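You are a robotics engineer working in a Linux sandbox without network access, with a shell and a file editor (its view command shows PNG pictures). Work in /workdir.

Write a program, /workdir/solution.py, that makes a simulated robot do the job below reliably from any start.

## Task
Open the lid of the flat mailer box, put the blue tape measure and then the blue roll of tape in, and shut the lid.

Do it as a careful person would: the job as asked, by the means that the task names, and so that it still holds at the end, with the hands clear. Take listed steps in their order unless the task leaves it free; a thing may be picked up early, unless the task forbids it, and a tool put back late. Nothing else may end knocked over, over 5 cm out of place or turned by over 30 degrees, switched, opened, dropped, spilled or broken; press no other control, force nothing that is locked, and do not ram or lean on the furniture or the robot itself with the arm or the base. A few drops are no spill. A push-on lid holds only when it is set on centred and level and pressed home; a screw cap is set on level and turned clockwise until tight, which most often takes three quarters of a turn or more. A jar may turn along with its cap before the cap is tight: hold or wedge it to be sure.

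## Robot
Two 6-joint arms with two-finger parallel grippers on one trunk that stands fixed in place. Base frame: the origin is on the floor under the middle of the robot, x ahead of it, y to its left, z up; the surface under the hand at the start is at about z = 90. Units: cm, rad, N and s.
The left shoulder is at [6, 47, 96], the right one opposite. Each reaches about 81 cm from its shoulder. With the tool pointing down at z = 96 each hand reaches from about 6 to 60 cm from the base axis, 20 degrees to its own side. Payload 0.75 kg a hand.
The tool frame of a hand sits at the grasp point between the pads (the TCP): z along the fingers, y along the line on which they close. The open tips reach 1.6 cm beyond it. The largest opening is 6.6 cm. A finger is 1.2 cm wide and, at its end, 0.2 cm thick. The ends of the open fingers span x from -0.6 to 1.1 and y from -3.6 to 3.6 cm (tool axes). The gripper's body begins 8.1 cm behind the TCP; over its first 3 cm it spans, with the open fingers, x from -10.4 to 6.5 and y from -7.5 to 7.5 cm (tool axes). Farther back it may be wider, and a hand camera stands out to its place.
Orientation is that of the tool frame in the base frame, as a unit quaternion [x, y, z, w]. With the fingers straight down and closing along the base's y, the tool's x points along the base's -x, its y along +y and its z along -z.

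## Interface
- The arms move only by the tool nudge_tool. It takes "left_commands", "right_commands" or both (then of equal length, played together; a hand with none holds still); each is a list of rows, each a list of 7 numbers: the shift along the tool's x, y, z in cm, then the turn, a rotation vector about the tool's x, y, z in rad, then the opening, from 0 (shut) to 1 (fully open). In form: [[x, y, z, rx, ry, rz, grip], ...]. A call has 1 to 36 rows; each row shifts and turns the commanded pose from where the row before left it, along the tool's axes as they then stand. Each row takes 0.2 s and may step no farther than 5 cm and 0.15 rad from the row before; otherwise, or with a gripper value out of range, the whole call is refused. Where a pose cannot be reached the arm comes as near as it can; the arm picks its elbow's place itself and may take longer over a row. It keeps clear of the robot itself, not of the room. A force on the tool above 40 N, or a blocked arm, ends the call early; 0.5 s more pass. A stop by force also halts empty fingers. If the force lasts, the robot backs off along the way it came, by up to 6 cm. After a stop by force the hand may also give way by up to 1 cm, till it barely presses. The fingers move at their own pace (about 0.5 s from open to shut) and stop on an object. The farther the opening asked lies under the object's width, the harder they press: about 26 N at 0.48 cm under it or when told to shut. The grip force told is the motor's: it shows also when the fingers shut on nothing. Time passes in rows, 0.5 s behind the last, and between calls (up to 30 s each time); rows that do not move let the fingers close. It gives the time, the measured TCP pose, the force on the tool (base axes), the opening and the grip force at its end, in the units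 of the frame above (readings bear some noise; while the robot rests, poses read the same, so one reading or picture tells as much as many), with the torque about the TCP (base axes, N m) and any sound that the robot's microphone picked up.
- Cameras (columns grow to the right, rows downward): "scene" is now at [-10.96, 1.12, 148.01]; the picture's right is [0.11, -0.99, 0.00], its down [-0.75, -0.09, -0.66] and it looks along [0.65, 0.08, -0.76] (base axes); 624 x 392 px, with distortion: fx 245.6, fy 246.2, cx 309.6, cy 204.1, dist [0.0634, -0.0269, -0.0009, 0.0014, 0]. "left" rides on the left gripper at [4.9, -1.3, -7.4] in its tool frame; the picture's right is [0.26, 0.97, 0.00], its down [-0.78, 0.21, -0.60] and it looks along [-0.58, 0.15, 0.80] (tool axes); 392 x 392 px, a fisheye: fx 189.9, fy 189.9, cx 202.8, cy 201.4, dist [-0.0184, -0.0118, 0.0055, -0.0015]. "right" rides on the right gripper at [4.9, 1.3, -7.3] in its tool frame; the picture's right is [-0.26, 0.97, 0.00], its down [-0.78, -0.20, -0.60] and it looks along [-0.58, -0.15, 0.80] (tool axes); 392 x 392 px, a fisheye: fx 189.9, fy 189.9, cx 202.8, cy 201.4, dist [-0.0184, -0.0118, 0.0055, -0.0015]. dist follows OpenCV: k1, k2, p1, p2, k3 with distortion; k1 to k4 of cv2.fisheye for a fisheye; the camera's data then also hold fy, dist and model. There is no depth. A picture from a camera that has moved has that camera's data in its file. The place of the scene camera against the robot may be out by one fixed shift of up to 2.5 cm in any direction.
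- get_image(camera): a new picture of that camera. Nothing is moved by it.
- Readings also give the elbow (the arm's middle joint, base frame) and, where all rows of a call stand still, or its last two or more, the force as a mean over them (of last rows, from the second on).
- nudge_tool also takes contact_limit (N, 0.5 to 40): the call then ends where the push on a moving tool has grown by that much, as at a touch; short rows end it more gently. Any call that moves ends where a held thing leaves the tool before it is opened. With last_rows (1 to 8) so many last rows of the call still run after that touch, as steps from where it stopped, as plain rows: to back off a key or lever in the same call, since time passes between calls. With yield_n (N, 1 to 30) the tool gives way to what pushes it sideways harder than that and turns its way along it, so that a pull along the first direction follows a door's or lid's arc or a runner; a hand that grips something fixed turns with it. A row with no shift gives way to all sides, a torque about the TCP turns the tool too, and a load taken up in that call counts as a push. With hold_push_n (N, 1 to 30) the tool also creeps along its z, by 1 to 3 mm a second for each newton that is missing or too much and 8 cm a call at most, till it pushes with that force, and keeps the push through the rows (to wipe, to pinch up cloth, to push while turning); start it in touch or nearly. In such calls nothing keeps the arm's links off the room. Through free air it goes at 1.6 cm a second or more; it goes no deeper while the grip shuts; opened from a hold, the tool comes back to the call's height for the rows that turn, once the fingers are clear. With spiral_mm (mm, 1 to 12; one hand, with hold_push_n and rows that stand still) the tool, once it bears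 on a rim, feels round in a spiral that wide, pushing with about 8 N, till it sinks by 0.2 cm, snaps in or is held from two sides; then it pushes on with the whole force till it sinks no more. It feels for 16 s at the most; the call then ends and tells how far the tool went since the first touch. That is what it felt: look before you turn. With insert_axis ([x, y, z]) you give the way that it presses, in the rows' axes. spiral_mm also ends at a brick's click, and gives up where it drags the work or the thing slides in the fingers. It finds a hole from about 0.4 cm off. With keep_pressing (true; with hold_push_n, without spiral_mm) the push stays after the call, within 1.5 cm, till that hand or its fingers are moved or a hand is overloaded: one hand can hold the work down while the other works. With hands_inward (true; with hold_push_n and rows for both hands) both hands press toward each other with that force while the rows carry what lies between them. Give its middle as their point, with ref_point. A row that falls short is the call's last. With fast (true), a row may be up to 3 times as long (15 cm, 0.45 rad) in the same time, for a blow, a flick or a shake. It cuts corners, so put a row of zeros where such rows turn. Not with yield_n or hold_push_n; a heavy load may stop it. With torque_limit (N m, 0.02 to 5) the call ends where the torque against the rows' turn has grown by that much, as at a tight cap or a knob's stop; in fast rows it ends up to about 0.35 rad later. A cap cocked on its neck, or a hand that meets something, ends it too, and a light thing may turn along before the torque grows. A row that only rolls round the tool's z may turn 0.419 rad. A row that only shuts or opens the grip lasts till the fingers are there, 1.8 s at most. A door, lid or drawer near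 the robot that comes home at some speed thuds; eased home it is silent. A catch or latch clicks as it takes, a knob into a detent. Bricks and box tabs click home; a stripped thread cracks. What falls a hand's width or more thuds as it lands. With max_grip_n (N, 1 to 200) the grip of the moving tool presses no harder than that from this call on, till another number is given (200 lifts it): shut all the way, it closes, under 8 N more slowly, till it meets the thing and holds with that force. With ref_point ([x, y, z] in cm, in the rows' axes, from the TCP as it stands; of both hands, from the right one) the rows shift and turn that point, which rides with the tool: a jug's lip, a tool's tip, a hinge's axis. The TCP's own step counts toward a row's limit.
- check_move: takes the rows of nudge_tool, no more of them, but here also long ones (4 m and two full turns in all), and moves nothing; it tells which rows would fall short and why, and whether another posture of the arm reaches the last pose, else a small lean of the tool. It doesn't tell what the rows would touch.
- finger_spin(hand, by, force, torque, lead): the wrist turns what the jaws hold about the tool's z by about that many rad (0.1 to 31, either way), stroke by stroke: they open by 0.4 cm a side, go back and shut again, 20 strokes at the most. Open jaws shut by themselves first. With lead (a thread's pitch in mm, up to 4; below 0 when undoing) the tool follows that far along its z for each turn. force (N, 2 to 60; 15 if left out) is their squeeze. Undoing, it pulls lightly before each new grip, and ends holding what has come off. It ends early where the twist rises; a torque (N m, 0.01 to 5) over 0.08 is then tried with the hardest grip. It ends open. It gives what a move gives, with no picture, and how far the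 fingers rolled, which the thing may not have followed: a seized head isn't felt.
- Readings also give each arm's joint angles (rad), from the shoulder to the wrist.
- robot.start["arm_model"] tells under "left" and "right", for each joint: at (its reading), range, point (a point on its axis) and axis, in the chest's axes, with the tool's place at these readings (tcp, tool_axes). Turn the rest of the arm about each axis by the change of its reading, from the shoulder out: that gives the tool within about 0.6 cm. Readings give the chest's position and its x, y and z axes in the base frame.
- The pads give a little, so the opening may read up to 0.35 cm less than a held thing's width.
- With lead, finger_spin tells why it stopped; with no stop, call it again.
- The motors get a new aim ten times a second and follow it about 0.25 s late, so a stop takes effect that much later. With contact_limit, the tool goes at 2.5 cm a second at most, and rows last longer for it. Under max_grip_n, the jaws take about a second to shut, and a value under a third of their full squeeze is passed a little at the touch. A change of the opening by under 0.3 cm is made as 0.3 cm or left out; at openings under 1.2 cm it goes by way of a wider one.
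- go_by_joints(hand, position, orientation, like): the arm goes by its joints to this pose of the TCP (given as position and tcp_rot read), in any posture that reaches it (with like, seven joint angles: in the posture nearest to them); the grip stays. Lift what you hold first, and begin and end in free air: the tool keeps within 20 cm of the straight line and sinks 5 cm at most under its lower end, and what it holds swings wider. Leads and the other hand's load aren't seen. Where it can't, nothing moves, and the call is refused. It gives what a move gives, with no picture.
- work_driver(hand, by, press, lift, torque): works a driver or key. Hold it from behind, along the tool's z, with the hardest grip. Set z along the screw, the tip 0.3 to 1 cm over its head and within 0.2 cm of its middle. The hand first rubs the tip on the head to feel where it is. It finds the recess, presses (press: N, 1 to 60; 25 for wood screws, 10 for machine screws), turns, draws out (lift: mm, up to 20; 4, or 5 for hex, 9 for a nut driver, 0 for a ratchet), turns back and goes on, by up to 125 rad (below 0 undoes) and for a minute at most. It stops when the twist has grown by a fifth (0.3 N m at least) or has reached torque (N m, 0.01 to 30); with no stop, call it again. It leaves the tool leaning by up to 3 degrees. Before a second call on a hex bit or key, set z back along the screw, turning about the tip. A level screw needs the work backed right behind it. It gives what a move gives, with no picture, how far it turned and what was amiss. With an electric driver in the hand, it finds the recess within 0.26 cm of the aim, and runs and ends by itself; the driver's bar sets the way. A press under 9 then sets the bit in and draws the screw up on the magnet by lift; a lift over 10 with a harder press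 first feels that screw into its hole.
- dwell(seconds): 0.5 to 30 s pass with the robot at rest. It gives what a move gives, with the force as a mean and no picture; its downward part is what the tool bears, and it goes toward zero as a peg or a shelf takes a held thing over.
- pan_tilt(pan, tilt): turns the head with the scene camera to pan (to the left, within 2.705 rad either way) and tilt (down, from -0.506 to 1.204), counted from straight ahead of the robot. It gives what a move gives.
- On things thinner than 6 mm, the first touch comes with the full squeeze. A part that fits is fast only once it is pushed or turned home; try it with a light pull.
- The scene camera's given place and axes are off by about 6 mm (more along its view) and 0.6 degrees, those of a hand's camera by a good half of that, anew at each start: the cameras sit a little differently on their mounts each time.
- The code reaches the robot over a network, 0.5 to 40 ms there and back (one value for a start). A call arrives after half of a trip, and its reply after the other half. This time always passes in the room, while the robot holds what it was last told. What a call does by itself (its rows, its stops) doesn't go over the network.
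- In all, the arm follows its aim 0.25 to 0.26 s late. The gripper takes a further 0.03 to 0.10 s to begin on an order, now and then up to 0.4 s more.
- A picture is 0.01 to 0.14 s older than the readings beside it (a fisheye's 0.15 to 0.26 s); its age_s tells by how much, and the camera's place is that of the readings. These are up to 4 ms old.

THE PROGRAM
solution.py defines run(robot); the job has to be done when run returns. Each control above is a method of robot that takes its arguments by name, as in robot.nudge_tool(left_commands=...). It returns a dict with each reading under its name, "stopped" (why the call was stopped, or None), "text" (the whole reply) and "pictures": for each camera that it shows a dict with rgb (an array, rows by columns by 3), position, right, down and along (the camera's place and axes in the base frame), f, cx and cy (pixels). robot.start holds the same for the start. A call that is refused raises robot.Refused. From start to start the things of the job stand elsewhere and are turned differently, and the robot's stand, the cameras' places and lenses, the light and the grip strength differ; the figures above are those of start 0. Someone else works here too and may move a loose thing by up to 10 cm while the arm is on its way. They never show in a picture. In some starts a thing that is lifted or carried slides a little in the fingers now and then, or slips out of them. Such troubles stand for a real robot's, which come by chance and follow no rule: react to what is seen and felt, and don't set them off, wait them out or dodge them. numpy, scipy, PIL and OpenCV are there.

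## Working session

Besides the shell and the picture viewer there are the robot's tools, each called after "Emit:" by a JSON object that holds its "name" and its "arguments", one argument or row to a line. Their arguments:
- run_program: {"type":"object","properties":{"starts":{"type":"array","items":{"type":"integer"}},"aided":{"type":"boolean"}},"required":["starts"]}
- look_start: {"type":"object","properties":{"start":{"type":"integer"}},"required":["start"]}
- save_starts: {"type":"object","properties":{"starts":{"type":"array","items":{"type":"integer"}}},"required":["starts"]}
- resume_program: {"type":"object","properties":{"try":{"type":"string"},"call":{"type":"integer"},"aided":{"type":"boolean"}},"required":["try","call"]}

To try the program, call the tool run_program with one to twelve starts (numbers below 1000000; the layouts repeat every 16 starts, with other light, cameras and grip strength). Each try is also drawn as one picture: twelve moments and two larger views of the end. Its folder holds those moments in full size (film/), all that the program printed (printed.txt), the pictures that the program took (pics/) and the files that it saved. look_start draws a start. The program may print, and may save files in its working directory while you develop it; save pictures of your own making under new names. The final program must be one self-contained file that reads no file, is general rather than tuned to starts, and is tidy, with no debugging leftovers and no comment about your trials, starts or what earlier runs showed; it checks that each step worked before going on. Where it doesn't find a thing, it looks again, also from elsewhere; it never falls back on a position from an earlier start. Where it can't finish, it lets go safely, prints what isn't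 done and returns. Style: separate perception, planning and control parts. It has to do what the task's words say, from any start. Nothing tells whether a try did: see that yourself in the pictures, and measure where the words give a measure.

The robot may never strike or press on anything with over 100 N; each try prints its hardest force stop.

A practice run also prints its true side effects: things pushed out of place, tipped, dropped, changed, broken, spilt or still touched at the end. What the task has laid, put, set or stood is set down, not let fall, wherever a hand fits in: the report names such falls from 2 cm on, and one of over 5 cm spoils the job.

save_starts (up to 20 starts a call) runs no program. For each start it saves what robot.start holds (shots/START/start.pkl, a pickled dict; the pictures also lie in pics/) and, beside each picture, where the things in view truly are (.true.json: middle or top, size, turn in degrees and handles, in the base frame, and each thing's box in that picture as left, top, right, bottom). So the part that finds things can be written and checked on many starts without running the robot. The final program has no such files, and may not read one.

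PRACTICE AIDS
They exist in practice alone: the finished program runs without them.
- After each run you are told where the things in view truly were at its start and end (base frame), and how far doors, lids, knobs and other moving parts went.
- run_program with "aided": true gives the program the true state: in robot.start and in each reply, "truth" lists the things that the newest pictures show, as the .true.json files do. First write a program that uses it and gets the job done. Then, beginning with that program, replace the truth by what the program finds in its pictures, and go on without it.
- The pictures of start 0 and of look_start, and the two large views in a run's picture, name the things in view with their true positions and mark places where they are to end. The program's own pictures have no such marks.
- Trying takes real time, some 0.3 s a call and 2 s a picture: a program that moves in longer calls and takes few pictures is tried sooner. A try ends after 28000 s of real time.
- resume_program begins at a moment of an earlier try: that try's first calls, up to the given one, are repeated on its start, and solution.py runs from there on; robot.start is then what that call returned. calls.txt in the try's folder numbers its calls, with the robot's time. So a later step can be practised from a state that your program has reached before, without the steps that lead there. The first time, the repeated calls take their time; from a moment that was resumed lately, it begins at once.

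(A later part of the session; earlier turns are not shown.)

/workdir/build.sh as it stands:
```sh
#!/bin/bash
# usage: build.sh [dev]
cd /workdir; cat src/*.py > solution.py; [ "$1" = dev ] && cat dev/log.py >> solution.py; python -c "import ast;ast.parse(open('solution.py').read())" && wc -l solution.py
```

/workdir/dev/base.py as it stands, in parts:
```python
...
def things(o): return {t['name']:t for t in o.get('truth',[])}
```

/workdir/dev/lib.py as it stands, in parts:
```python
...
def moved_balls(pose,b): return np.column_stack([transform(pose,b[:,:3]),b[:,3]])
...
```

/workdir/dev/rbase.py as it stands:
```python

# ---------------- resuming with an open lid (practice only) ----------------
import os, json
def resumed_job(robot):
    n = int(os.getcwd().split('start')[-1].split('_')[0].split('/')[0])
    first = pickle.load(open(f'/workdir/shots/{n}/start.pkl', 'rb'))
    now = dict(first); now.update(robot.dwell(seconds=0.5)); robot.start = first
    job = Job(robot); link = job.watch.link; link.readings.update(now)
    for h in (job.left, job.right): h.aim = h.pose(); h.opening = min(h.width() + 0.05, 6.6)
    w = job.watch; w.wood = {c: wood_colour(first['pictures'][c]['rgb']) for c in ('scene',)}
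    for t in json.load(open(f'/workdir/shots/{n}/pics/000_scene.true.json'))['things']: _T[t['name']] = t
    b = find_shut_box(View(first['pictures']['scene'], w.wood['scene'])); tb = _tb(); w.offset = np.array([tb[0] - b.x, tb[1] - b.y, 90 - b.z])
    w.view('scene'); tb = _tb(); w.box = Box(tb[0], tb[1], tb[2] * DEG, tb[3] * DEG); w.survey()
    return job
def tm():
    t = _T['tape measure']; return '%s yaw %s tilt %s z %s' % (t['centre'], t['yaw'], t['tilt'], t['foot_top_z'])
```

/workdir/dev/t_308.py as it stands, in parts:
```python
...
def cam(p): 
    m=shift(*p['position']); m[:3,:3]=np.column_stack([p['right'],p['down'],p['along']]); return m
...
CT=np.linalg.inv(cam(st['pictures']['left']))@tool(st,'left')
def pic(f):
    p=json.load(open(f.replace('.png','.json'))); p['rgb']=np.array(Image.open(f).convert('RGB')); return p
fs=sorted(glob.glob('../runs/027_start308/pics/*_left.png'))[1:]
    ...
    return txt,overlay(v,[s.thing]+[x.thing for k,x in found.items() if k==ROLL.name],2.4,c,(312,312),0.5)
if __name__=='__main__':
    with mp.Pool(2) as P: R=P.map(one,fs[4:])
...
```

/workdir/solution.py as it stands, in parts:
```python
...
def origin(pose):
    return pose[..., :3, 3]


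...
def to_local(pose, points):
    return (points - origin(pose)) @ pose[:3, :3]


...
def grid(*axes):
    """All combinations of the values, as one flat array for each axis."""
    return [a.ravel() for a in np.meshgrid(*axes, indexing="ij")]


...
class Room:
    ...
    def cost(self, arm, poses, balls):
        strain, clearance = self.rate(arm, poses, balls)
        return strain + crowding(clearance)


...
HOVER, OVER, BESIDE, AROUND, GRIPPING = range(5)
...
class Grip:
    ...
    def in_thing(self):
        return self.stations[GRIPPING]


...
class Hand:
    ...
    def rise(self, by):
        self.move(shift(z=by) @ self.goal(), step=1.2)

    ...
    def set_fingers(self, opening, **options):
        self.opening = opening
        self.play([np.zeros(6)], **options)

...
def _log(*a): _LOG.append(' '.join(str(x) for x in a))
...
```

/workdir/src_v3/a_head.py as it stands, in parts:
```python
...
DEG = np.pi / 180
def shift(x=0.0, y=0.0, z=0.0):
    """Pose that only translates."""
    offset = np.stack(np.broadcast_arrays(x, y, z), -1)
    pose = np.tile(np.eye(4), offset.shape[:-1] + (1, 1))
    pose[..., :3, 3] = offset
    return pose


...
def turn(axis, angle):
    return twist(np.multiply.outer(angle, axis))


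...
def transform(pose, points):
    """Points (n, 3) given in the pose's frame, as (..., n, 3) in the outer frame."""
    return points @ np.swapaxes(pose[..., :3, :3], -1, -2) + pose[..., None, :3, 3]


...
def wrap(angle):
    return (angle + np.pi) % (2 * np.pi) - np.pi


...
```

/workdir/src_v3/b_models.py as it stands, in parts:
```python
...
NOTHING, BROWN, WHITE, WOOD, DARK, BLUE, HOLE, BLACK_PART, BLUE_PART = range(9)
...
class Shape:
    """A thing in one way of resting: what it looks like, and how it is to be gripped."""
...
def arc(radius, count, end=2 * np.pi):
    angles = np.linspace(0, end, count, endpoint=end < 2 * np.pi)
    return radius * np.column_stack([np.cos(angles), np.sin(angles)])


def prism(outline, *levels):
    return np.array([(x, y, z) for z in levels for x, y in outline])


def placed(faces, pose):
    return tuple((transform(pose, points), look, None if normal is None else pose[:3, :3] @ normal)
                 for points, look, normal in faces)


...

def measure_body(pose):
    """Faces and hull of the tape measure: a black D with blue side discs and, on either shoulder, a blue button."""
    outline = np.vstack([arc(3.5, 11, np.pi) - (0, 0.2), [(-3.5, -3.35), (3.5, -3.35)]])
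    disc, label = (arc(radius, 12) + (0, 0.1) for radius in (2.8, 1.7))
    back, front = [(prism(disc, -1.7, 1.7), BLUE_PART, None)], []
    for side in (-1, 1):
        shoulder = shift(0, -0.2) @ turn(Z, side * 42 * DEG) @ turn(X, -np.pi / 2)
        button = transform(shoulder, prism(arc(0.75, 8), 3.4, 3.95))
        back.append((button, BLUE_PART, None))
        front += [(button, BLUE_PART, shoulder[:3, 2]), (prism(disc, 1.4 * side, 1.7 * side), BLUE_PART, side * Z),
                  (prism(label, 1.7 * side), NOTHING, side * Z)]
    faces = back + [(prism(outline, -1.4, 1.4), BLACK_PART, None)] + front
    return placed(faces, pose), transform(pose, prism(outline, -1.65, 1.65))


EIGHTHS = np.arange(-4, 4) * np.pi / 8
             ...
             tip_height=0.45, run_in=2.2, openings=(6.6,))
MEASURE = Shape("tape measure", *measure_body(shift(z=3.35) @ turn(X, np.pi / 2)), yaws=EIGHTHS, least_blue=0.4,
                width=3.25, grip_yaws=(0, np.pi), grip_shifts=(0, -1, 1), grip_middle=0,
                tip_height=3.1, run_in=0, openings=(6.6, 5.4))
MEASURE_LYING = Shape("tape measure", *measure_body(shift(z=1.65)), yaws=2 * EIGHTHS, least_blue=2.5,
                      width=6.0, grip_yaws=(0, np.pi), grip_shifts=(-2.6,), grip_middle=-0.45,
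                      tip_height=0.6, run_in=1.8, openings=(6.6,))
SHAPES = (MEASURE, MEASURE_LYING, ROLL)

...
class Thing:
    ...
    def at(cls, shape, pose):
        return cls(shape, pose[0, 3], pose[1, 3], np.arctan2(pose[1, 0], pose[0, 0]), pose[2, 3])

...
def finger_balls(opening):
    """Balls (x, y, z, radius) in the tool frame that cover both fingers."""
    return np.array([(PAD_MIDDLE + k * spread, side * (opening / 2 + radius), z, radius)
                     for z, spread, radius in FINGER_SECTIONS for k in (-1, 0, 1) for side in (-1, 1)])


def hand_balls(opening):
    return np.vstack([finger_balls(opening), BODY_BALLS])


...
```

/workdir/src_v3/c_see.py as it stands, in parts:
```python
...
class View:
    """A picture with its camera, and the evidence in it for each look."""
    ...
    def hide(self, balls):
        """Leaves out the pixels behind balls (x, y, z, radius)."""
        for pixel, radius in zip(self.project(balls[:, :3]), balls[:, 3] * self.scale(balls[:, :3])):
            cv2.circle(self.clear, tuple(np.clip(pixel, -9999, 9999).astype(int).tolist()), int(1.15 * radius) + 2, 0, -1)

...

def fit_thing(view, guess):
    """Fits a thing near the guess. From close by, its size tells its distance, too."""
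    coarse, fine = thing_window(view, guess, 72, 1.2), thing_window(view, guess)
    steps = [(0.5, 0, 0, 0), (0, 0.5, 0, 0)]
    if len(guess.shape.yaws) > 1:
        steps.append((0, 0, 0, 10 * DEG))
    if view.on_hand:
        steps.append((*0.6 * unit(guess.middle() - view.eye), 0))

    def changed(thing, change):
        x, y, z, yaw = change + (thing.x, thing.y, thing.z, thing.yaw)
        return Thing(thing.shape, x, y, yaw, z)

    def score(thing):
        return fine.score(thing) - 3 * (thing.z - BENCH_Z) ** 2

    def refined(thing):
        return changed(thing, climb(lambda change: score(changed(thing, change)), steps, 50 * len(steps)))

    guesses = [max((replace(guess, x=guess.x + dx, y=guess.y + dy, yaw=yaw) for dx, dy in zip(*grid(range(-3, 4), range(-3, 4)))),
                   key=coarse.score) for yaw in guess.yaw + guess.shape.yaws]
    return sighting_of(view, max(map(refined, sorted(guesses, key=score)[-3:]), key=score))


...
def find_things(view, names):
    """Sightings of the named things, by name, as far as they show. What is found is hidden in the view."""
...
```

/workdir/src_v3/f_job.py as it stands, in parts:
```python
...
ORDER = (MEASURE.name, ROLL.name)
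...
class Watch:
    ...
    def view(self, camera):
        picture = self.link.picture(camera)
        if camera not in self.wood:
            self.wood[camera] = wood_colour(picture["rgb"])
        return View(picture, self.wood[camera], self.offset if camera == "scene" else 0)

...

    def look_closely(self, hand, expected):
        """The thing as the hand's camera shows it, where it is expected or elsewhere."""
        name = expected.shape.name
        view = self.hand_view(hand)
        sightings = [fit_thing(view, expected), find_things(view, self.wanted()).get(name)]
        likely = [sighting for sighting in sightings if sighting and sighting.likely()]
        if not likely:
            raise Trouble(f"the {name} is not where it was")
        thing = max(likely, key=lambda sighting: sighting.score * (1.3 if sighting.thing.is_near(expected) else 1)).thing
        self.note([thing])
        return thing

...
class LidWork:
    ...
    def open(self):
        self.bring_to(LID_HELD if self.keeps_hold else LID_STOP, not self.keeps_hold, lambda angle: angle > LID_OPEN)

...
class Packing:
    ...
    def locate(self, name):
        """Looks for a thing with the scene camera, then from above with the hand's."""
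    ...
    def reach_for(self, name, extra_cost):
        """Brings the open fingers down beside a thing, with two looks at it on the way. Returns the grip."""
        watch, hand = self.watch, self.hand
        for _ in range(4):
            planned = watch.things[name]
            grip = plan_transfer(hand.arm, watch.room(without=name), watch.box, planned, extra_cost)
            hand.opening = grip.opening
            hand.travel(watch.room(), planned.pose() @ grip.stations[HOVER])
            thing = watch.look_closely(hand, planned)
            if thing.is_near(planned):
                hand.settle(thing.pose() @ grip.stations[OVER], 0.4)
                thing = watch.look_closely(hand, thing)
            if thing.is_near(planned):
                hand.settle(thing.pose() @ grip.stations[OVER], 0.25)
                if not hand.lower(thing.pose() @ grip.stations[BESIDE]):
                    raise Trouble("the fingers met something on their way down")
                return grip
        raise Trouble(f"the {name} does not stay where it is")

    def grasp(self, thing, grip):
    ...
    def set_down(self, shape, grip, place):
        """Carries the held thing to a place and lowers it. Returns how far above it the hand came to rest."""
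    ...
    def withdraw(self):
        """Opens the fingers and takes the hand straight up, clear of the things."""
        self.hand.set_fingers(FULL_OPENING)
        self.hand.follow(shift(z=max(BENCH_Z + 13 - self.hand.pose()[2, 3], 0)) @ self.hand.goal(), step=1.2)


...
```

View /workdir/dev/m0.png

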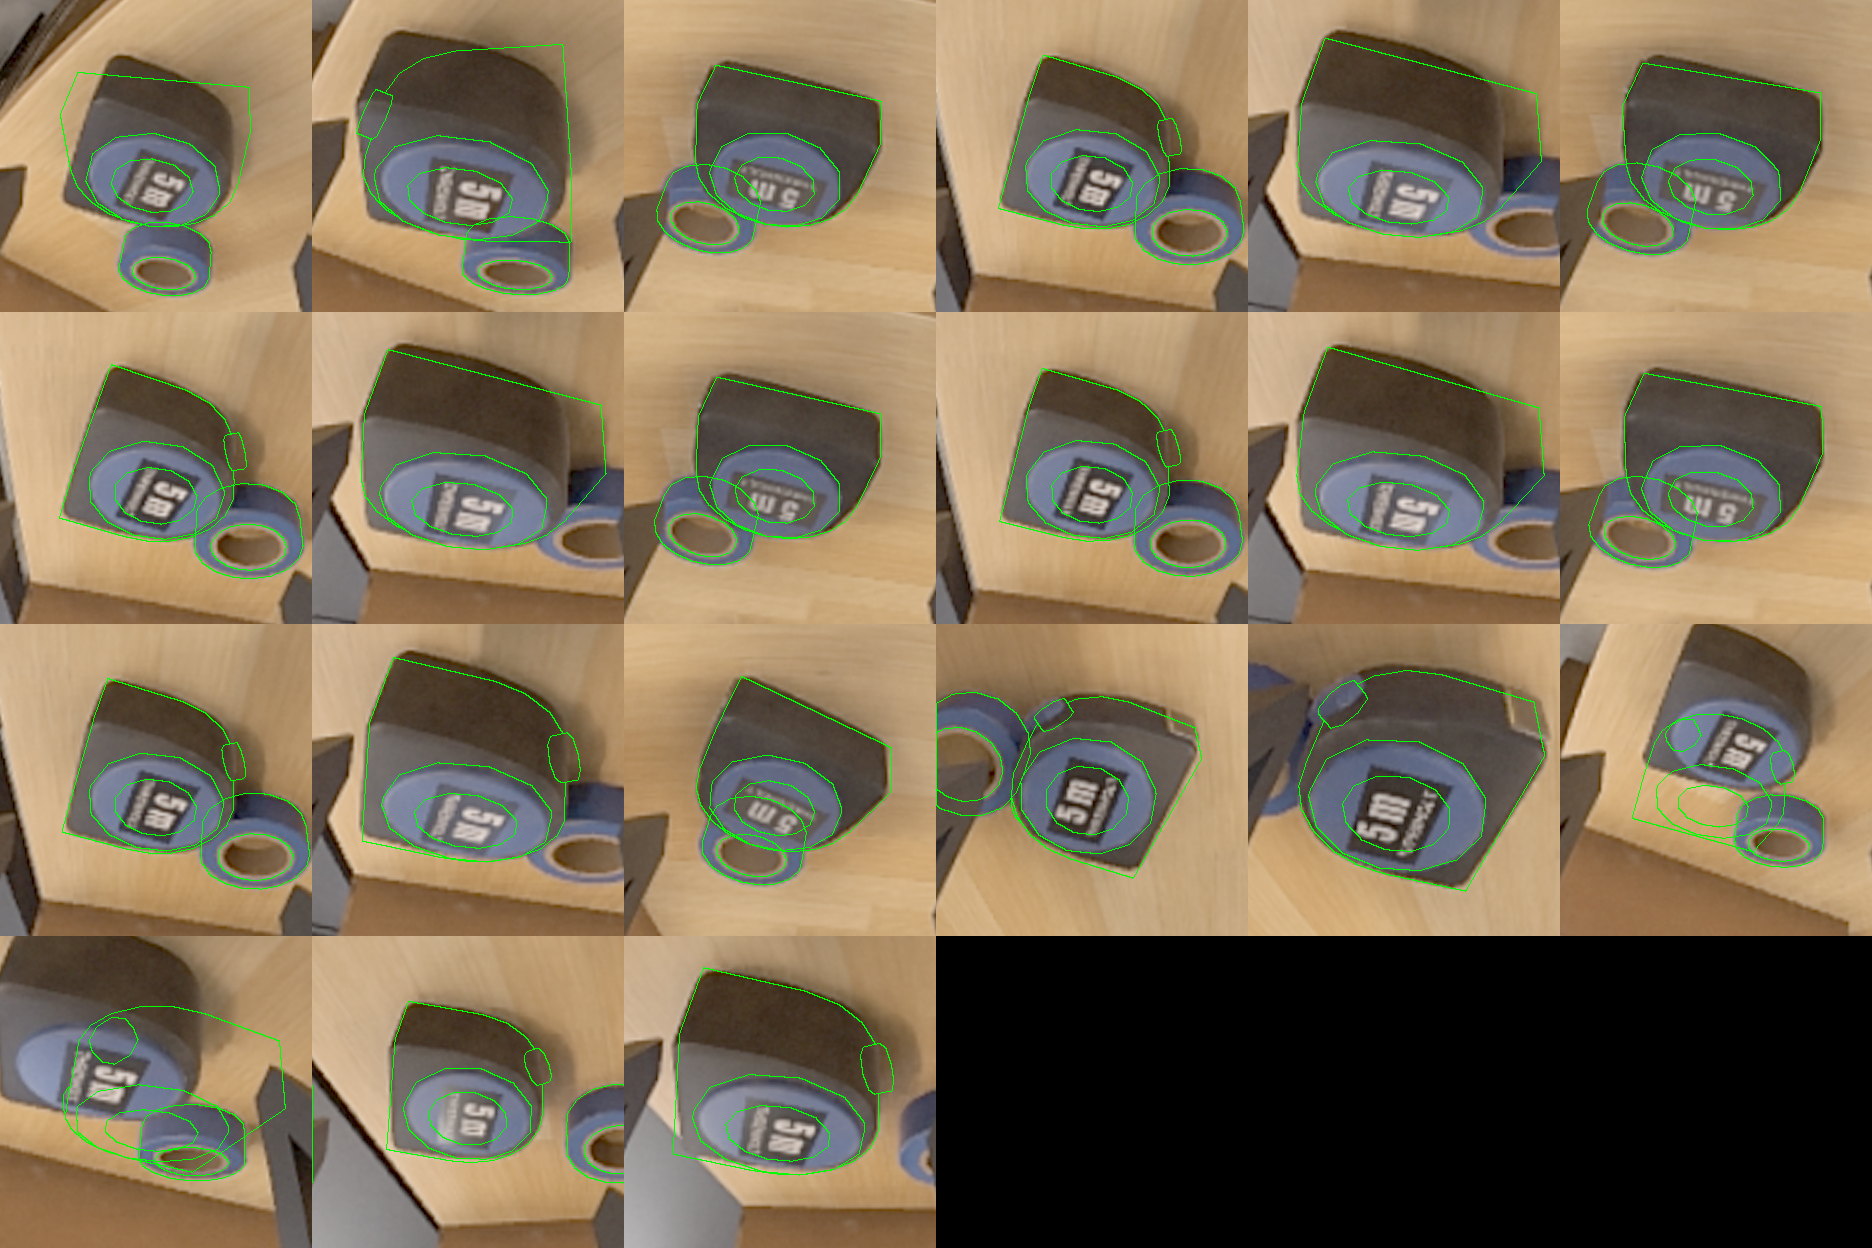

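```bash
cd /workdir/dev && cat > t_308b.py <<'E'
from t_308 import *
def body(btn,R=3.5,disc_r=2.8,dy=0.1,base=-3.35,top=1.7):
    pose=shift(z=1.65)
    outline = np.vstack([arc(R, 11, np.pi) - (0, 0.2), [(-R, base), (R, base)]])
    disc, label = (arc(radius, 12) + (0, dy) for radius in (disc_r, 1.7))
    back, front = [(prism(disc, -top, top), BLUE_PART, None)], []
    for side in (-1, 1):
        shoulder = shift(0, -0.2) @ turn(Z, side * 42 * DEG) @ turn(X, -np.pi / 2)
        button = transform(shoulder, prism(arc(0.75, 8), 3.4, 3.95))
        if btn is not None: back.append((button, btn, None)); front.append((button, btn, shoulder[:3, 2]))
        front += [(prism(disc, 1.4 * side, top * side), BLUE_PART, side * Z),(prism(label, top * side), NOTHING, side * Z)]
    faces = back + [(prism(outline, -1.4, 1.4), BLACK_PART, None)] + front
    return replace(MEASURE_LYING,faces=placed(faces, pose),yaws=np.zeros(1))
V={'btn':body(BLUE_PART),'none':body(None),'small':body(None,3.4,2.65,0.2,-3.3,1.6)}
TRUE=dict(zip('078 083 100 104 108 112 116 120 129 133 137 141 144 149 166 170 174 193 197 216 220'.split(),[-70,-70]+[-102]*12+[-118]*3+[-87]*2+[-119]*2))
def two(f):
    p=pic(f); v=View(p,wood); v.hide(moved_balls(cam(p)@CT,finger_balls(6.6)))
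    m=find_things(View(p,wood),list(ORDER)).get(MEASURE.name).thing; n=f[-12:-9]; out=n
    for k,sh in V.items():
        S=[fit_thing(v,Thing(sh,m.x,m.y,(TRUE[n]+d)*DEG)) for d in (0,90,180,270)]
        S2=[s.score for s in S[1:] if abs(wrap(s.thing.yaw-TRUE[n]*DEG))>0.5]
        out+=' | %s %5.1f vs %5.1f (%.2f) dyaw %3.0f z %.1f'%(k,S[0].score,max(S2),S[0].score/max(S2),wrap(S[0].thing.yaw)/DEG-TRUE[n],S[0].thing.z)
    return out
if __name__=='__main__':
    with mp.Pool(2) as P: print(*P.map(two,fs[4:]),sep='\n')
E
python t_308b.py
```

```text
078 | btn  37.7 vs  35.5 (1.06) dyaw   0 z 89.8 | none  38.9 vs  35.7 (1.09) dyaw   0 z 89.8 | small  37.4 vs  35.1 (1.07) dyaw   0 z 90.2
083 | btn  30.1 vs  28.5 (1.06) dyaw   0 z 89.8 | none  31.3 vs  28.5 (1.10) dyaw   0 z 89.8 | small  30.3 vs  27.9 (1.09) dyaw   0 z 90.1
100 | btn  40.9 vs  37.5 (1.09) dyaw   0 z 89.9 | none  40.9 vs  38.3 (1.07) dyaw   0 z 89.9 | small  40.1 vs  36.9 (1.08) dyaw   0 z 90.4
104 | btn  36.3 vs  35.8 (1.01) dyaw   0 z 89.5 | none  37.5 vs  35.8 (1.05) dyaw   0 z 89.5 | small  37.0 vs  35.3 (1.05) dyaw   0 z 89.9
108 | btn  27.3 vs  27.6 (0.99) dyaw   0 z 89.5 | none  28.5 vs  27.6 (1.03) dyaw   0 z 89.5 | small  27.4 vs  27.8 (0.99) dyaw   0 z 89.7
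112 | btn  40.6 vs  36.4 (1.12) dyaw   0 z 90.0 | none  40.6 vs  37.0 (1.10) dyaw   0 z 90.0 | small  40.0 vs  36.3 (1.10) dyaw   0 z 90.4
116 | btn  36.9 vs  35.4 (1.04) dyaw   0 z 89.5 | none  37.6 vs  35.4 (1.06) dyaw   0 z 89.5 | small  36.7 vs  34.8 (1.05) dyaw   0 z 90.0
120 | btn  27.2 vs  28.1 (0.97) dyaw   0 z 89.6 | none  27.8 vs  28.1 (0.99) dyaw   0 z 89.7 | small  27.5 vs  27.1 (1.02) dyaw   0 z 89.7
129 | btn  40.3 vs  37.3 (1.08) dyaw   0 z 89.9 | none  40.3 vs  38.2 (1.06) dyaw   0 z 89.9 | small  40.1 vs  37.0 (1.08) dyaw   0 z 90.4
133 | btn  37.5 vs  37.2 (1.01) dyaw   0 z 89.4 | none  38.2 vs  37.2 (1.03) dyaw   0 z 89.5 | small  37.9 vs  36.9 (1.03) dyaw   0 z 90.0
137 | btn  26.8 vs  28.8 (0.93) dyaw   0 z 89.7 | none  27.9 vs  28.8 (0.97) dyaw   0 z 89.7 | small  27.7 vs  27.6 (1.00) dyaw   0 z 89.7
141 | btn  40.6 vs  36.4 (1.12) dyaw   0 z 90.0 | none  40.6 vs  37.4 (1.09) dyaw   0 z 90.0 | small  39.1 vs  35.8 (1.09) dyaw   0 z 90.3
144 | btn  36.9 vs  36.7 (1.00) dyaw   0 z 89.4 | none  37.4 vs  36.7 (1.02) dyaw   0 z 89.5 | small  37.3 vs  36.2 (1.03) dyaw   0 z 89.8
149 | btn  28.3 vs  28.4 (1.00) dyaw   0 z 89.4 | none  28.5 vs  28.4 (1.00) dyaw   0 z 89.6 | small  28.4 vs  27.6 (1.03) dyaw   0 z 89.7
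166 | btn  41.6 vs  37.8 (1.10) dyaw  -0 z 90.0 | none  41.6 vs  39.1 (1.06) dyaw  -0 z 90.0 | small  40.5 vs  36.9 (1.10) dyaw  -0 z 90.4
170 | btn  44.9 vs  41.2 (1.09) dyaw  -0 z 89.7 | none  43.8 vs  41.3 (1.06) dyaw  -0 z 89.6 | small  42.7 vs  39.7 (1.07) dyaw  -0 z 90.2
174 | btn  39.8 vs  36.2 (1.10) dyaw  -0 z 89.6 | none  38.3 vs  35.8 (1.07) dyaw  -0 z 89.5 | small  37.0 vs  34.9 (1.06) dyaw  -0 z 90.0
193 | btn  37.5 vs  35.3 (1.06) dyaw   0 z 89.6 | none  38.7 vs  36.3 (1.06) dyaw   0 z 89.6 | small  38.0 vs  36.0 (1.05) dyaw   0 z 90.0
197 | btn  28.7 vs  27.7 (1.03) dyaw   0 z 89.6 | none  30.1 vs  27.7 (1.09) dyaw   0 z 89.6 | small  29.5 vs  27.3 (1.08) dyaw   0 z 89.9
216 | btn  34.1 vs  32.7 (1.04) dyaw   0 z 89.4 | none  35.1 vs  32.7 (1.07) dyaw   0 z 89.4 | small  35.2 vs  33.5 (1.05) dyaw   0 z 89.8
220 | btn  25.5 vs  25.2 (1.01) dyaw   0 z 89.4 | none  26.3 vs  25.2 (1.05) dyaw   0 z 89.5 | small  26.4 vs  25.6 (1.03) dyaw   0 z 89.7
```

```bash
cd /workdir && python - <<'E'
def edit(p,*pairs):
    s=open(p).read()
    for a,b in pairs:
        assert s.count(a)==1,(p,a)
        s=s.replace(a,b)
    open(p,'w').write(s)
edit('src/b_models.py',
('''def measure_body(pose):
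    """Faces and hull of the tape measure: a black D with blue side discs and, on either shoulder, a blue button."""''',
'''def measure_body(pose, shoulders):
    """Faces and hull of the tape measure: a black D with blue side discs and a blue button on these shoulders."""'''),
('''    back, front = [(prism(disc, -1.7, 1.7), BLUE_PART, None)], []
    for side in (-1, 1):
''','''    back, front = [(prism(disc, -1.7, 1.7), BLUE_PART, None)], []
    for side in shoulders:
'''),
('''        front += [(button, BLUE_PART, shoulder[:3, 2]), (prism(disc, 1.4 * side, 1.7 * side), BLUE_PART, side * Z),
                  (prism(label, 1.7 * side), NOTHING, side * Z)]
''','''        front.append((button, BLUE_PART, shoulder[:3, 2]))
    for side in (-1, 1):
        front += [(prism(disc, 1.4 * side, 1.7 * side), BLUE_PART, side * Z), (prism(label, 1.7 * side), NOTHING, side * Z)]
'''),
('''MEASURE = Shape("tape measure", *measure_body(shift(z=3.35) @ turn(X, np.pi / 2)), yaws=EIGHTHS, least_blue=0.4,
''','''MEASURE = Shape("tape measure", *measure_body(shift(z=3.35) @ turn(X, np.pi / 2), (-1, 1)), yaws=EIGHTHS, least_blue=0.4,
'''),
('''MEASURE_LYING = Shape("tape measure", *measure_body(shift(z=1.65)), yaws=2 * EIGHTHS, least_blue=2.5,
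                      width=6.0, grip_yaws=(0, np.pi), grip_shifts=(-2.6,), grip_middle=-0.45,
                      tip_height=0.6, run_in=1.8, openings=(6.6,))
''','''# On its side it is wider than the open fingers. They slide in askew, till it is wedged between its base and a shoulder.
MEASURE_LYING = Shape("tape measure", *measure_body(shift(z=1.65), ()), yaws=2 * EIGHTHS, least_blue=2.5,
                      width=6.0, grip_yaws=(16 * DEG, 164 * DEG), grip_shifts=(-0.4,), grip_middle=-0.45,
                      tip_height=1.3, run_in=4.2, openings=(6.6,))
'''))
edit('src/c_see.py',
('''def fit_thing(view, guess):
    """Fits a thing near the guess. From close by, its size tells its distance, too."""''',
'''def fit_thing(view, guess, any_yaw=True):
    """Fits a thing near the guess. From close by, its size tells its distance, too."""'''),
('''    guesses = [max((replace(guess, x=guess.x + dx, y=guess.y + dy, yaw=yaw) for dx, dy in zip(*grid(range(-3, 4), range(-3, 4)))),
                   key=coarse.score) for yaw in guess.yaw + guess.shape.yaws]
''','''    offsets = list(itertools.product(range(-3, 4), repeat=2))
    guesses = [max((replace(guess, x=guess.x + dx, y=guess.y + dy, yaw=yaw) for dx, dy in offsets), key=coarse.score)
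               for yaw in (guess.yaw + guess.shape.yaws if any_yaw else [guess.yaw])]
'''))
edit('src/f_job.py',
('''    def look_closely(self, hand, expected):''','''    def look_closely(self, hand, expected, any_yaw=True):'''),
('''[fit_thing(view, expected), find_things''','''[fit_thing(view, expected, any_yaw), find_things'''),
('''                thing = watch.look_closely(hand, thing)
''','''                thing = watch.look_closely(hand, thing, any_yaw=False)
'''))
E
cat > dev/x3.py <<'E'
ERRS = [(0, 0, 0), (0, 0.5, 0), (0, -0.5, 0), (0.5, 0, 6), (-0.5, 0, -6), (0, 0.4, -6), (0, -0.4, 6), (0, 0, 0), (0, 0, 0), (0, 0, 0)]
def _run(robot):
    job = resumed_job(robot); w, h, p = job.watch, job.left, job.packing
    rng = np.random.default_rng(SEED); name = MEASURE.name
    for ex, ey, eyaw in ERRS:
        try:
            p.locate(name)
            grip = p.reach_for(name, None); th = w.things[name]
            if th.shape is not MEASURE_LYING: _log('NOT LYING', tm()); break
            before = tm(); bad = Thing.at(th.shape, th.pose() @ shift(ex, ey) @ turn(Z, eyaw * DEG))
            side = np.sign(to_local(th.pose(), origin(th.pose() @ grip.stations[BESIDE]))[0])
            tag = 'TRIAL err %s side %d lean %.0f' % ((ex, ey, eyaw), side, np.arccos(-grip.in_thing[2, 2]) / DEG)
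            _log(tag, before)
            p.grasp(bad, grip); w.view('left'); _log('  gripped', h.width(), tm())
            room = w.room(without=name)
            places = [shift(rng.uniform(31, 42), rng.uniform(27, 38), 90) @ turn(Z, th.yaw + rng.uniform(-1.2, 1.2)) for _ in range(12)]
            place = min(places[:4], key=lambda q: room.cost(h.arm, (q @ grip.in_thing)[None], hand_balls(6.6))[0])
            h.rise(8); w.view('left'); _log('  lifted', h.width(), tm())
            r = p.set_down(th.shape, grip, place); h.set_fingers(6.6); h.rise(10); w.view('left'); _log('  OK', r, origin(place), tm())
        except Trouble as t:
            _log('  FAILED', t); p.withdraw()
E
./build.sh dev; cat dev/rbase.py dev/x3.py >> solution.py; echo "SEED=0" >> solution.py
```

```text
1657 solution.py
```

Emit:
{"name": "resume_program", "arguments": {
  "try": "027_start308",
  "call": 47,
  "aided": true
}}

```text
start 308: the program ran to its end; ended at 629 s after 287 calls; force stops 0; side effects: tape measure was dropped, not set down; tape measure was let fall 10 cm into its place; picture: runs/031_start308/film.png
truly, at the start (base frame, cm): white-lined mailer box lid middle [39.0, -13.3, 99.0], turned to -0.0 degrees (shut 0.0, open 150.0); tape measure middle [29.8, 31.4, 93.3], turned -51.0 degrees; white-lined mailer box middle [39.0, -13.3, 94.4], turned -90.0 degrees; insulating tape roll middle [37.4, 18.8, 90.9], turned 80.0 degrees; cable reel fourth socket flap middle [56.8, 59.4, 106.4], turned to 0.0 degrees (shut 0.0, open 95.0); white-lined mailer box end flap middle [50.6, -36.5, 94.6], turned to 43.0 degrees (shut 0.0, open 120.0); cable reel first socket flap middle [60.4, 55.3, 109.6], turned to 0.0 degrees (shut 0.0, open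 95.0); staple gun lever middle [54.8, 30.6, 103.2], turned to -0.0 degrees (shut 0.0, open 22.0); cable reel third socket flap middle [58.8, 57.0, 100.9], turned to -0.0 degrees (shut 0.0, open 95.0); cable reel second socket flap middle [62.5, 53.0, 104.1], turned to -0.0 degrees (shut 0.0, open 95.0); staple gun middle [54.5, 28.6, 96.1], turned -99.0 degrees; tape gun middle [42.6, -74.9, 93.3], turned -86.0 degrees; tape gun tape roll middle [49.8, -68.8, 92.8], turned to 0.1 degrees (shut 0.0, open 360.0); order box long front flap middle [60.4, -25.0, 104.6], turned to 108.0 degrees (shut 0.0, open 190.0); cable reel drum middle [65.4, 61.3, 105.2], turned to 0.0 degrees (shut 0.0, open 360.0); tape gun middle [63.8, -53.6, 93.3], turned -112.0 degrees
truly, at the end (base frame, cm): white-lined mailer box lid middle [55.9, -13.1, 113.3], turned to 98.8 degrees (shut 0.0, open 150.0); tape measure middle [32.9, 34.2, 91.6], turned -115.0 degrees; white-lined mailer box middle [39.2, -13.2, 94.4], turned -90.0 degrees; insulating tape roll middle [37.4, 18.8, 90.9], turned 80.0 degrees; order box long front flap middle [60.4, -25.0, 104.6], turned to 108.0 degrees (shut 0.0, open 190.0); order box short right flap middle [70.0, -37.7, 104.2], turned to 102.0 degrees (shut 0.0, open 190.0); staple gun lever middle [54.8, 30.6, 103.2], turned to -0.0 degrees (shut 0.0, open 22.0); staple gun middle [54.5, 28.6, 96.1], turned -99.0 degrees; order box long back flap middle [79.6, -25.0, 104.6], turned to 108.0 degrees (shut 0.0, open 190.0); order box short left flap middle [70.0, -12.3, 104.2], turned to 102.0 degrees (shut 0.0, open 190.0); staple gun magazine slider middle [52.9, 18.4, 91.6], slid to 0.0 (shut 0.0, open 9.0); white-lined mailer box end flap middle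 [51.0, -36.4, 94.6], turned to 43.0 degrees (shut 0.0, open 120.0); order box middle [70.0, -25.0, 95.3], turned -90.0 degrees; tape gun middle [63.8, -53.6, 93.3], turned -112.0 degrees; tape gun tape roll middle [72.9, -51.3, 92.8], turned to 0.1 degrees (shut 0.0, open 360.0); cable reel third socket flap middle [58.8, 57.0, 100.9], turned to -0.0 degrees (shut 0.0, open 95.0)
truly, parts that move: white-lined mailer box lid turns from 0 (shut) to 150 (open) degrees: -0 at the start, -0 to 98.8 on the way, 98.8 at the end; cable reel fourth socket flap turns from 0 (shut) to 95 (open) degrees: 0 at the start, 0 to 0 on the way, 0 at the end; white-lined mailer box end flap turns from 0 (shut) to 120 (open) degrees: 43 at the start, 43 to 43 on the way, 43 at the end; cable reel first socket flap turns from 0 (shut) to 95 (open) degrees: 0 at the start, 0 to 0 on the way, 0 at the end; staple gun lever turns from 0 (shut) to 22 (open) degrees: -0 at the start, -0 to -0 on the way, -0 at the end; cable reel third socket flap turns from 0 (shut) to 95 (open) degrees: -0 at the start, -0 to -0 on the way, -0 at the end; cable reel second socket flap turns from 0 (shut) to 95 (open) degrees: -0 at the start, -0 to -0 on the way, -0 at the end; tape gun tape roll turns from 0 (shut) to 360 (open) degrees: 0.1 at the start, 0.1 to 0.1 on the way, 0.1 at the end
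```

```bash
cd /workdir && r=$(ls -d runs/* | tail -1); cat $r/log.txt | sed 's/  */ /g' | grep -v "fingers\| box \|lower True" | cut -c1-170
```

```text
#2 s1 survey tapeL [ 37.1 32.4 90. -58.5] err [0.8 0.5 0. 7.5] roll [38. 19. 90. 0.] err [0.6 0.2 0. 0. ]
#5 s3 survey tapeL [ 37.1 32.4 90. -59.2] err [0.8 0.5 0. 6.8] roll [38. 19. 90. 0.] err [0.6 0.2 0. 0. ]
#8 s4 close tapeL [ 36.9 32.1 89.7 -66.6] err [ 0.6 0.2 -0.3 -0.6] hand [ 32.1 36.4 101.7]
 FAILED the tape measure is not where it was
#17 s7 survey tapeL [ 30.9 25.8 90. -58.3] err [0.7 0.4 0. 6.7] roll [38. 19. 90. 0.] err [0.6 0.2 0. 0. ]
#20 s8 close tapeL [ 30.9 25.2 89.7 -66.1] err [ 0.7 -0.2 -0.3 -1.1] hand [ 25.8 29.5 101.7]
#24 s9 close tapeL [ 30.7 25.2 89.9 -66.4] err [ 0.5 -0.2 -0.1 -1.4] hand [27.4 28.7 96.2]
TRIAL err (0, 0.5, 0) side -1 lean 20 [30.2, 25.4, 91.6] yaw -65.0 tilt 90 z [90.0, 93.2]
 gripped 6.53 [31.4, 24.9, 91.6] yaw -59.0 tilt 90 z [90.0, 93.2]
 lifted 6.53 [31.1, 25.1, 97.6] yaw -60.0 tilt 91 z [95.8, 99.3]
#45 s11 touch_down [ 0. -0. -0.1] aim [ 0. 0. -1.9] [ 6.7 3.5 29.1]
 OK -0.11973035091568818 [38. 30. 90.] [36.8, 29.2, 91.6] yaw -124.0 tilt 90 z [90.0, 93.2]
#51 s14 survey roll [38. 19. 90. 0.] err [0.6 0.2 0. 0. ] tapeL [ 37.8 29.7 90. -131.3] err [ 1. 0.5 0. -7.3]
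#54 s15 close tapeL [ 37.3 29.2 89.3 -125. ] err [ 0.5 -0. -0.7 -1. ] hand [ 39.4 35.5 101.6]
#58 s16 close tapeL [ 37.2 29. 89.5 -125.3] err [ 0.4 -0.2 -0.5 -1.3] hand [38.3 33.9 96. ]
TRIAL err (0, -0.5, 0) side -1 lean 20 [36.8, 29.2, 91.6] yaw -124.0 tilt 90 z [90.0, 93.2]
 gripped 6.53 [36.1, 28.6, 91.6] yaw -129.0 tilt 90 z [90.0, 93.2]
 lifted 6.38 [35.8, 28.4, 98.2] yaw -126.0 tilt 91 z [96.6, 99.9]
#75 s18 touch_down [ 0. -0.1 -0.4] aim [ 0. 0. -1.9] [-2.5 2.2 22.3]
 OK -0.3797303509156933 [36.3 36.8 90. ] [36.6, 35.4, 91.6] yaw -63.0 tilt 90 z [90.0, 93.2]
#81 s21 survey tapeL [ 37.4 36. 90. -55.7] err [0.8 0.6 0. 7.3] roll [38. 19. 90. 0.] err [0.6 0.2 0. 0. ]
#84 s22 close tapeL [ 37.3 35.7 89.6 -61.9] err [ 0.7 0.3 -0.4 1.1] hand [ 32.1 39.6 101.7]
#88 s23 close tapeL [ 37.1 35.6 89.7 -65.5] err [ 0.5 0.2 -0.3 -2.5] hand [33.5 38.9 96.1]
TRIAL err (0.5, 0, 6) side -1 lean 20 [36.6, 35.4, 91.6] yaw -63.0 tilt 90 z [90.0, 93.2]
 gripped 6.55 [37.8, 34.2, 91.6] yaw -65.0 tilt 90 z [90.0, 93.2]
 #100 STOP stopped in row 7 (left hand): the held thing left the tool; the commanded pose is now the measured one 
 FAILED the left hand was stopped: stopped in row 7 (left hand): the held thing left the tool; the commanded pose is now the measured one
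#105 s26 survey tapeL [ 36.6 35.2 90. -37.8] err [ 0.9 0.5 0. -2.8] roll [38. 19. 90. 0.] err [0.6 0.2 0. 0. ]
#108 s27 close tapeL [ 36.3 34.8 89.8 -36.3] err [ 0.6 0.1 -0.2 -1.3] hand [ 30.9 37. 101.6]
#112 s28 close tapeL [ 36.2 34.7 89.8 -34.5] err [ 0.5 -0. -0.2 0.5] hand [31.6 36.1 96.4]
TRIAL err (-0.5, 0, -6) side -1 lean 20 [35.7, 34.7, 91.6] yaw -35.0 tilt 90 z [90.0, 93.2]
 gripped 6.53 [36.4, 34.4, 91.6] yaw -34.0 tilt 90 z [90.0, 93.2]
 lifted 6.53 [35.6, 34.6, 97.3] yaw -34.0 tilt 91 z [95.6, 99.1]
#132 s30 touch_down [ 0.4 -0.1 -0.1] aim [ 0. -0. -1.2] [-0.7 -0.7 19.3]
 OK -0.10973035091569727 [31.4 35.1 90. ] [32.4, 35.1, 91.6] yaw -14.0 tilt 90 z [90.0, 93.2]
#138 s33 survey tapeL [33.1 35.6 90. -6.6] err [0.7 0.5 0. 7.4] roll [38. 19. 90. 0.] err [0.6 0.2 0. 0. ]
#141 s34 close tapeL [ 32.7 35. 89.9 -15.8] err [ 0.3 -0.1 -0.1 -1.8] hand [ 27.3 34.3 101.5]
#145 s35 close tapeL [ 32.8 35.1 89.9 -14.9] err [ 0.4 -0. -0.1 -0.9] hand [28. 34.5 96.4]
TRIAL err (0, 0.4, -6) side -1 lean 20 [32.4, 35.1, 91.6] yaw -14.0 tilt 90 z [90.0, 93.2]
 gripped 6.55 [33.8, 35.2, 91.6] yaw -8.0 tilt 90 z [90.0, 93.2]
 lifted 6.55 [32.8, 35.5, 97.3] yaw -8.0 tilt 89 z [95.5, 99.0]
#165 s37 touch_down [ 0.4 0. -0.2] aim [ 0. 0. -1.2] [-1. 1.4 16.6]
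 OK -0.2197303509156967 [35.5 37. 90. ] [35.4, 36.4, 99.3] yaw -67.0 tilt 94 z [96.5, 102.1]
#171 s40 survey tapeL [ 33. 39.6 90. -63.3] err [0.9 0.7 0. 6.7] roll [38. 19. 90. 0.] err [0.6 0.2 0. 0. ]
#174 s41 close tapeL [ 32.6 39.4 89.5 -70.1] err [ 0.5 0.5 -0.5 -0.1] hand [ 28.8 43.9 101.1]
#178 s42 close tapeL [ 32.5 39.2 89.6 -73.2] err [ 0.4 0.3 -0.4 -3.2] hand [29.5 43. 95.9]
TRIAL err (0, -0.4, 6) side -1 lean 20 [32.1, 38.9, 91.6] yaw -70.0 tilt 90 z [90.0, 93.2]
 gripped 6.4 [32.7, 37.7, 91.6] yaw -77.0 tilt 90 z [90.0, 93.2]
 lifted 6.4 [32.2, 37.7, 98.1] yaw -77.0 tilt 92 z [96.3, 99.8]
#199 s44 touch_down [ 0.3 -0.2 -0.7] aim [ 0. 0. -1.9] [ 5.6 1.2 19.7]
 OK -0.7297303509156876 [40.5 29.7 90. ] [39.5, 28.5, 91.6] yaw -131.0 tilt 90 z [90.0, 93.2]
#205 s47 survey roll [38. 19. 90. 0.] err [0.6 0.2 0. 0. ] tapeL [ 40.6 28.9 90. -137.2] err [ 1.1 0.4 0. -6.2]
#208 s48 close tapeL [ 40. 28.4 89.7 229.2] err [ 0.5 -0.1 -0.3 0.2] hand [ 35.1 26.6 101.7]
#212 s49 close tapeL [ 39.8 28.5 89.8 237.7] err [ 0.3 0. -0.2 8.7] hand [35.8 26.1 96.2]
TRIAL err (0, 0, 0) side 1 lean 20 [39.5, 28.5, 91.6] yaw -131.0 tilt 90 z [90.0, 93.2]
 gripped 6.5 [40.2, 30.1, 91.6] yaw -117.0 tilt 90 z [90.0, 93.2]
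 #222 STOP stopped in row 6 (left hand): the held thing left the tool; the commanded pose is now the measured one 
 FAILED the left hand was stopped: stopped in row 6 (left hand): the held thing left the tool; the commanded pose is now the measured one
#227 s52 survey roll [38. 19. 90. 0.] err [0.6 0.2 0. 0. ] tapeL [ 41.1 30.9 90. -131.4] err [ 1. 0.5 0. -13.4]
#230 s53 close tapeL [ 40.5 30.4 89.7 -121.3] err [ 0.4 -0. -0.3 -3.3] hand [ 35.7 28. 102. ]
#234 s54 close tapeL [ 40.3 30.4 89.8 -119.3] err [ 0.2 -0. -0.2 -1.3] hand [36.7 27.4 96.3]
TRIAL err (0, 0, 0) side 1 lean 20 [40.1, 30.4, 91.6] yaw -118.0 tilt 90 z [90.0, 93.2]
 gripped 6.53 [40.8, 31.8, 91.6] yaw -109.0 tilt 90 z [90.0, 93.2]
 lifted 6.53 [40.6, 32.0, 97.5] yaw -109.0 tilt 93 z [95.8, 99.3]
#253 s56 touch_down [ 0.3 -0.2 -0.2] aim [-0. -0. -1.2] [ 3.3 -6.4 15.7]
 OK -0.2297303509156876 [41.9 35.6 90. ] [42.3, 37.3, 91.6] yaw -114.0 tilt 90 z [90.0, 93.2]
#259 s59 survey tapeL [ 43.5 37.9 90. 233. ] err [ 1.2 0.6 0. -13. ] roll [38. 19. 90. 0.] err [0.6 0.2 0. 0. ]
#262 s60 close tapeL [ 42.9 37.4 89.7 241.1] err [ 0.6 0.1 -0.3 -4.9] hand [ 38.5 34.7 101.9]
#266 s61 close tapeL [ 42.7 37.5 89.8 242.7] err [ 0.4 0.2 -0.2 -3.3] hand [39.2 34.3 96.3]
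TRIAL err (0, 0, 0) side 1 lean 20 [42.3, 37.3, 91.6] yaw -114.0 tilt 90 z [90.0, 93.2]
 gripped 6.5 [43.1, 39.0, 91.6] yaw -101.0 tilt 90 z [90.0, 93.2]
 lifted 6.5 [43.0, 39.0, 97.6] yaw -101.0 tilt 92 z [95.9, 99.4]
#283 s63 touch_down [ 0.4 -0.2 -0.5] aim [-0. 0. -1.9] [-1.9 -3. 22.6]
 OK -0.5397303509156899 [31.8 32.2 90. ] [32.9, 34.2, 91.6] yaw -115.0 tilt 90 z [90.0, 93.2]
cpu 170
```

```bash
cd /workdir && sed -i 's/grip_shifts=(-0.4,), grip_middle=-0.45/grip_shifts=(-1.5,), grip_middle=-0.45/; s/tip_height=1.3, run_in=4.2/tip_height=1.3, run_in=3.1/' src/b_models.py && sed -i 's/^ERRS = .*/ERRS = [(0, 0, 0), (0, 0, 0), (0, 0.5, 0), (0, -0.5, 0), (0.5, 0, 6), (-0.5, 0, -6), (0, 0.4, -6), (0, -0.4, 6), (-0.4, -0.4, 0), (0.4, 0.4, 0), (0, 0, 0), (0, 0, 0)]/' dev/x3.py && ./build.sh dev; cat dev/rbase.py dev/x3.py >> solution.py; echo "SEED=0" >> solution.py
```

```text
1657 solution.py
```

Emit:
{"name": "resume_program", "arguments": {
  "try": "027_start308",
  "call": 47,
  "aided": true
}}

```text
start 308: the program ran to its end; ended at 725 s after 352 calls; force stops 0; side effects: none; picture: runs/032_start308/film.png
truly, at the start (base frame, cm): white-lined mailer box lid middle [39.0, -13.3, 99.0], turned to -0.0 degrees (shut 0.0, open 150.0); tape measure middle [29.8, 31.4, 93.3], turned -51.0 degrees; white-lined mailer box middle [39.0, -13.3, 94.4], turned -90.0 degrees; insulating tape roll middle [37.4, 18.8, 90.9], turned 80.0 degrees; cable reel fourth socket flap middle [56.8, 59.4, 106.4], turned to 0.0 degrees (shut 0.0, open 95.0); white-lined mailer box end flap middle [50.6, -36.5, 94.6], turned to 43.0 degrees (shut 0.0, open 120.0); cable reel first socket flap middle [60.4, 55.3, 109.6], turned to 0.0 degrees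 (shut 0.0, open 95.0); staple gun lever middle [54.8, 30.6, 103.2], turned to -0.0 degrees (shut 0.0, open 22.0); cable reel third socket flap middle [58.8, 57.0, 100.9], turned to -0.0 degrees (shut 0.0, open 95.0); cable reel second socket flap middle [62.5, 53.0, 104.1], turned to -0.0 degrees (shut 0.0, open 95.0); staple gun middle [54.5, 28.6, 96.1], turned -99.0 degrees; tape gun middle [42.6, -74.9, 93.3], turned -86.0 degrees; tape gun tape roll middle [49.8, -68.8, 92.8], turned to 0.1 degrees (shut 0.0, open 360.0); order box long front flap middle [60.4, -25.0, 104.6], turned to 108.0 degrees (shut 0.0, open 190.0); cable reel drum middle [65.4, 61.3, 105.2], turned to 0.0 degrees (shut 0.0, open 360.0); tape gun middle [63.8, -53.6, 93.3], turned -112.0 degrees
truly, at the end (base frame, cm): white-lined mailer box lid middle [55.9, -13.1, 113.3], turned to 98.8 degrees (shut 0.0, open 150.0); tape measure middle [40.0, 33.1, 91.6], turned -57.0 degrees; white-lined mailer box middle [39.2, -13.2, 94.4], turned -90.0 degrees; insulating tape roll middle [37.4, 18.8, 90.9], turned 80.0 degrees; order box long front flap middle [60.4, -25.0, 104.6], turned to 108.0 degrees (shut 0.0, open 190.0); staple gun lever middle [54.8, 30.6, 103.2], turned to -0.0 degrees (shut 0.0, open 22.0); staple gun middle [54.5, 28.6, 96.1], turned -99.0 degrees; order box short right flap middle [70.0, -37.7, 104.2], turned to 102.0 degrees (shut 0.0, open 190.0); staple gun magazine slider middle [52.9, 18.4, 91.6], slid to 0.0 (shut 0.0, open 9.0); order box long back flap middle [79.6, -25.0, 104.6], turned to 108.0 degrees (shut 0.0, open 190.0); order box short left flap middle [70.0, -12.3, 104.2], turned to 102.0 degrees (shut 0.0, open 190.0); white-lined mailer box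 end flap middle [51.0, -36.4, 94.6], turned to 43.0 degrees (shut 0.0, open 120.0); order box middle [70.0, -25.0, 95.3], turned -90.0 degrees; cable reel third socket flap middle [58.8, 57.0, 100.9], turned to -0.0 degrees (shut 0.0, open 95.0); cable reel second socket flap middle [62.5, 53.0, 104.1], turned to -0.0 degrees (shut 0.0, open 95.0); cable reel fourth socket flap middle [56.8, 59.4, 106.4], turned to 0.0 degrees (shut 0.0, open 95.0)
truly, parts that move: white-lined mailer box lid turns from 0 (shut) to 150 (open) degrees: -0 at the start, -0 to 98.8 on the way, 98.8 at the end; cable reel fourth socket flap turns from 0 (shut) to 95 (open) degrees: 0 at the start, 0 to 0 on the way, 0 at the end; white-lined mailer box end flap turns from 0 (shut) to 120 (open) degrees: 43 at the start, 43 to 43 on the way, 43 at the end; cable reel first socket flap turns from 0 (shut) to 95 (open) degrees: 0 at the start, 0 to 0 on the way, 0 at the end; staple gun lever turns from 0 (shut) to 22 (open) degrees: -0 at the start, -0 to -0 on the way, -0 at the end; cable reel third socket flap turns from 0 (shut) to 95 (open) degrees: -0 at the start, -0 to -0 on the way, -0 at the end; cable reel second socket flap turns from 0 (shut) to 95 (open) degrees: -0 at the start, -0 to -0 on the way, -0 at the end; tape gun tape roll turns from 0 (shut) to 360 (open) degrees: 0.1 at the start, 0.1 to 0.1 on the way, 0.1 at the end
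```

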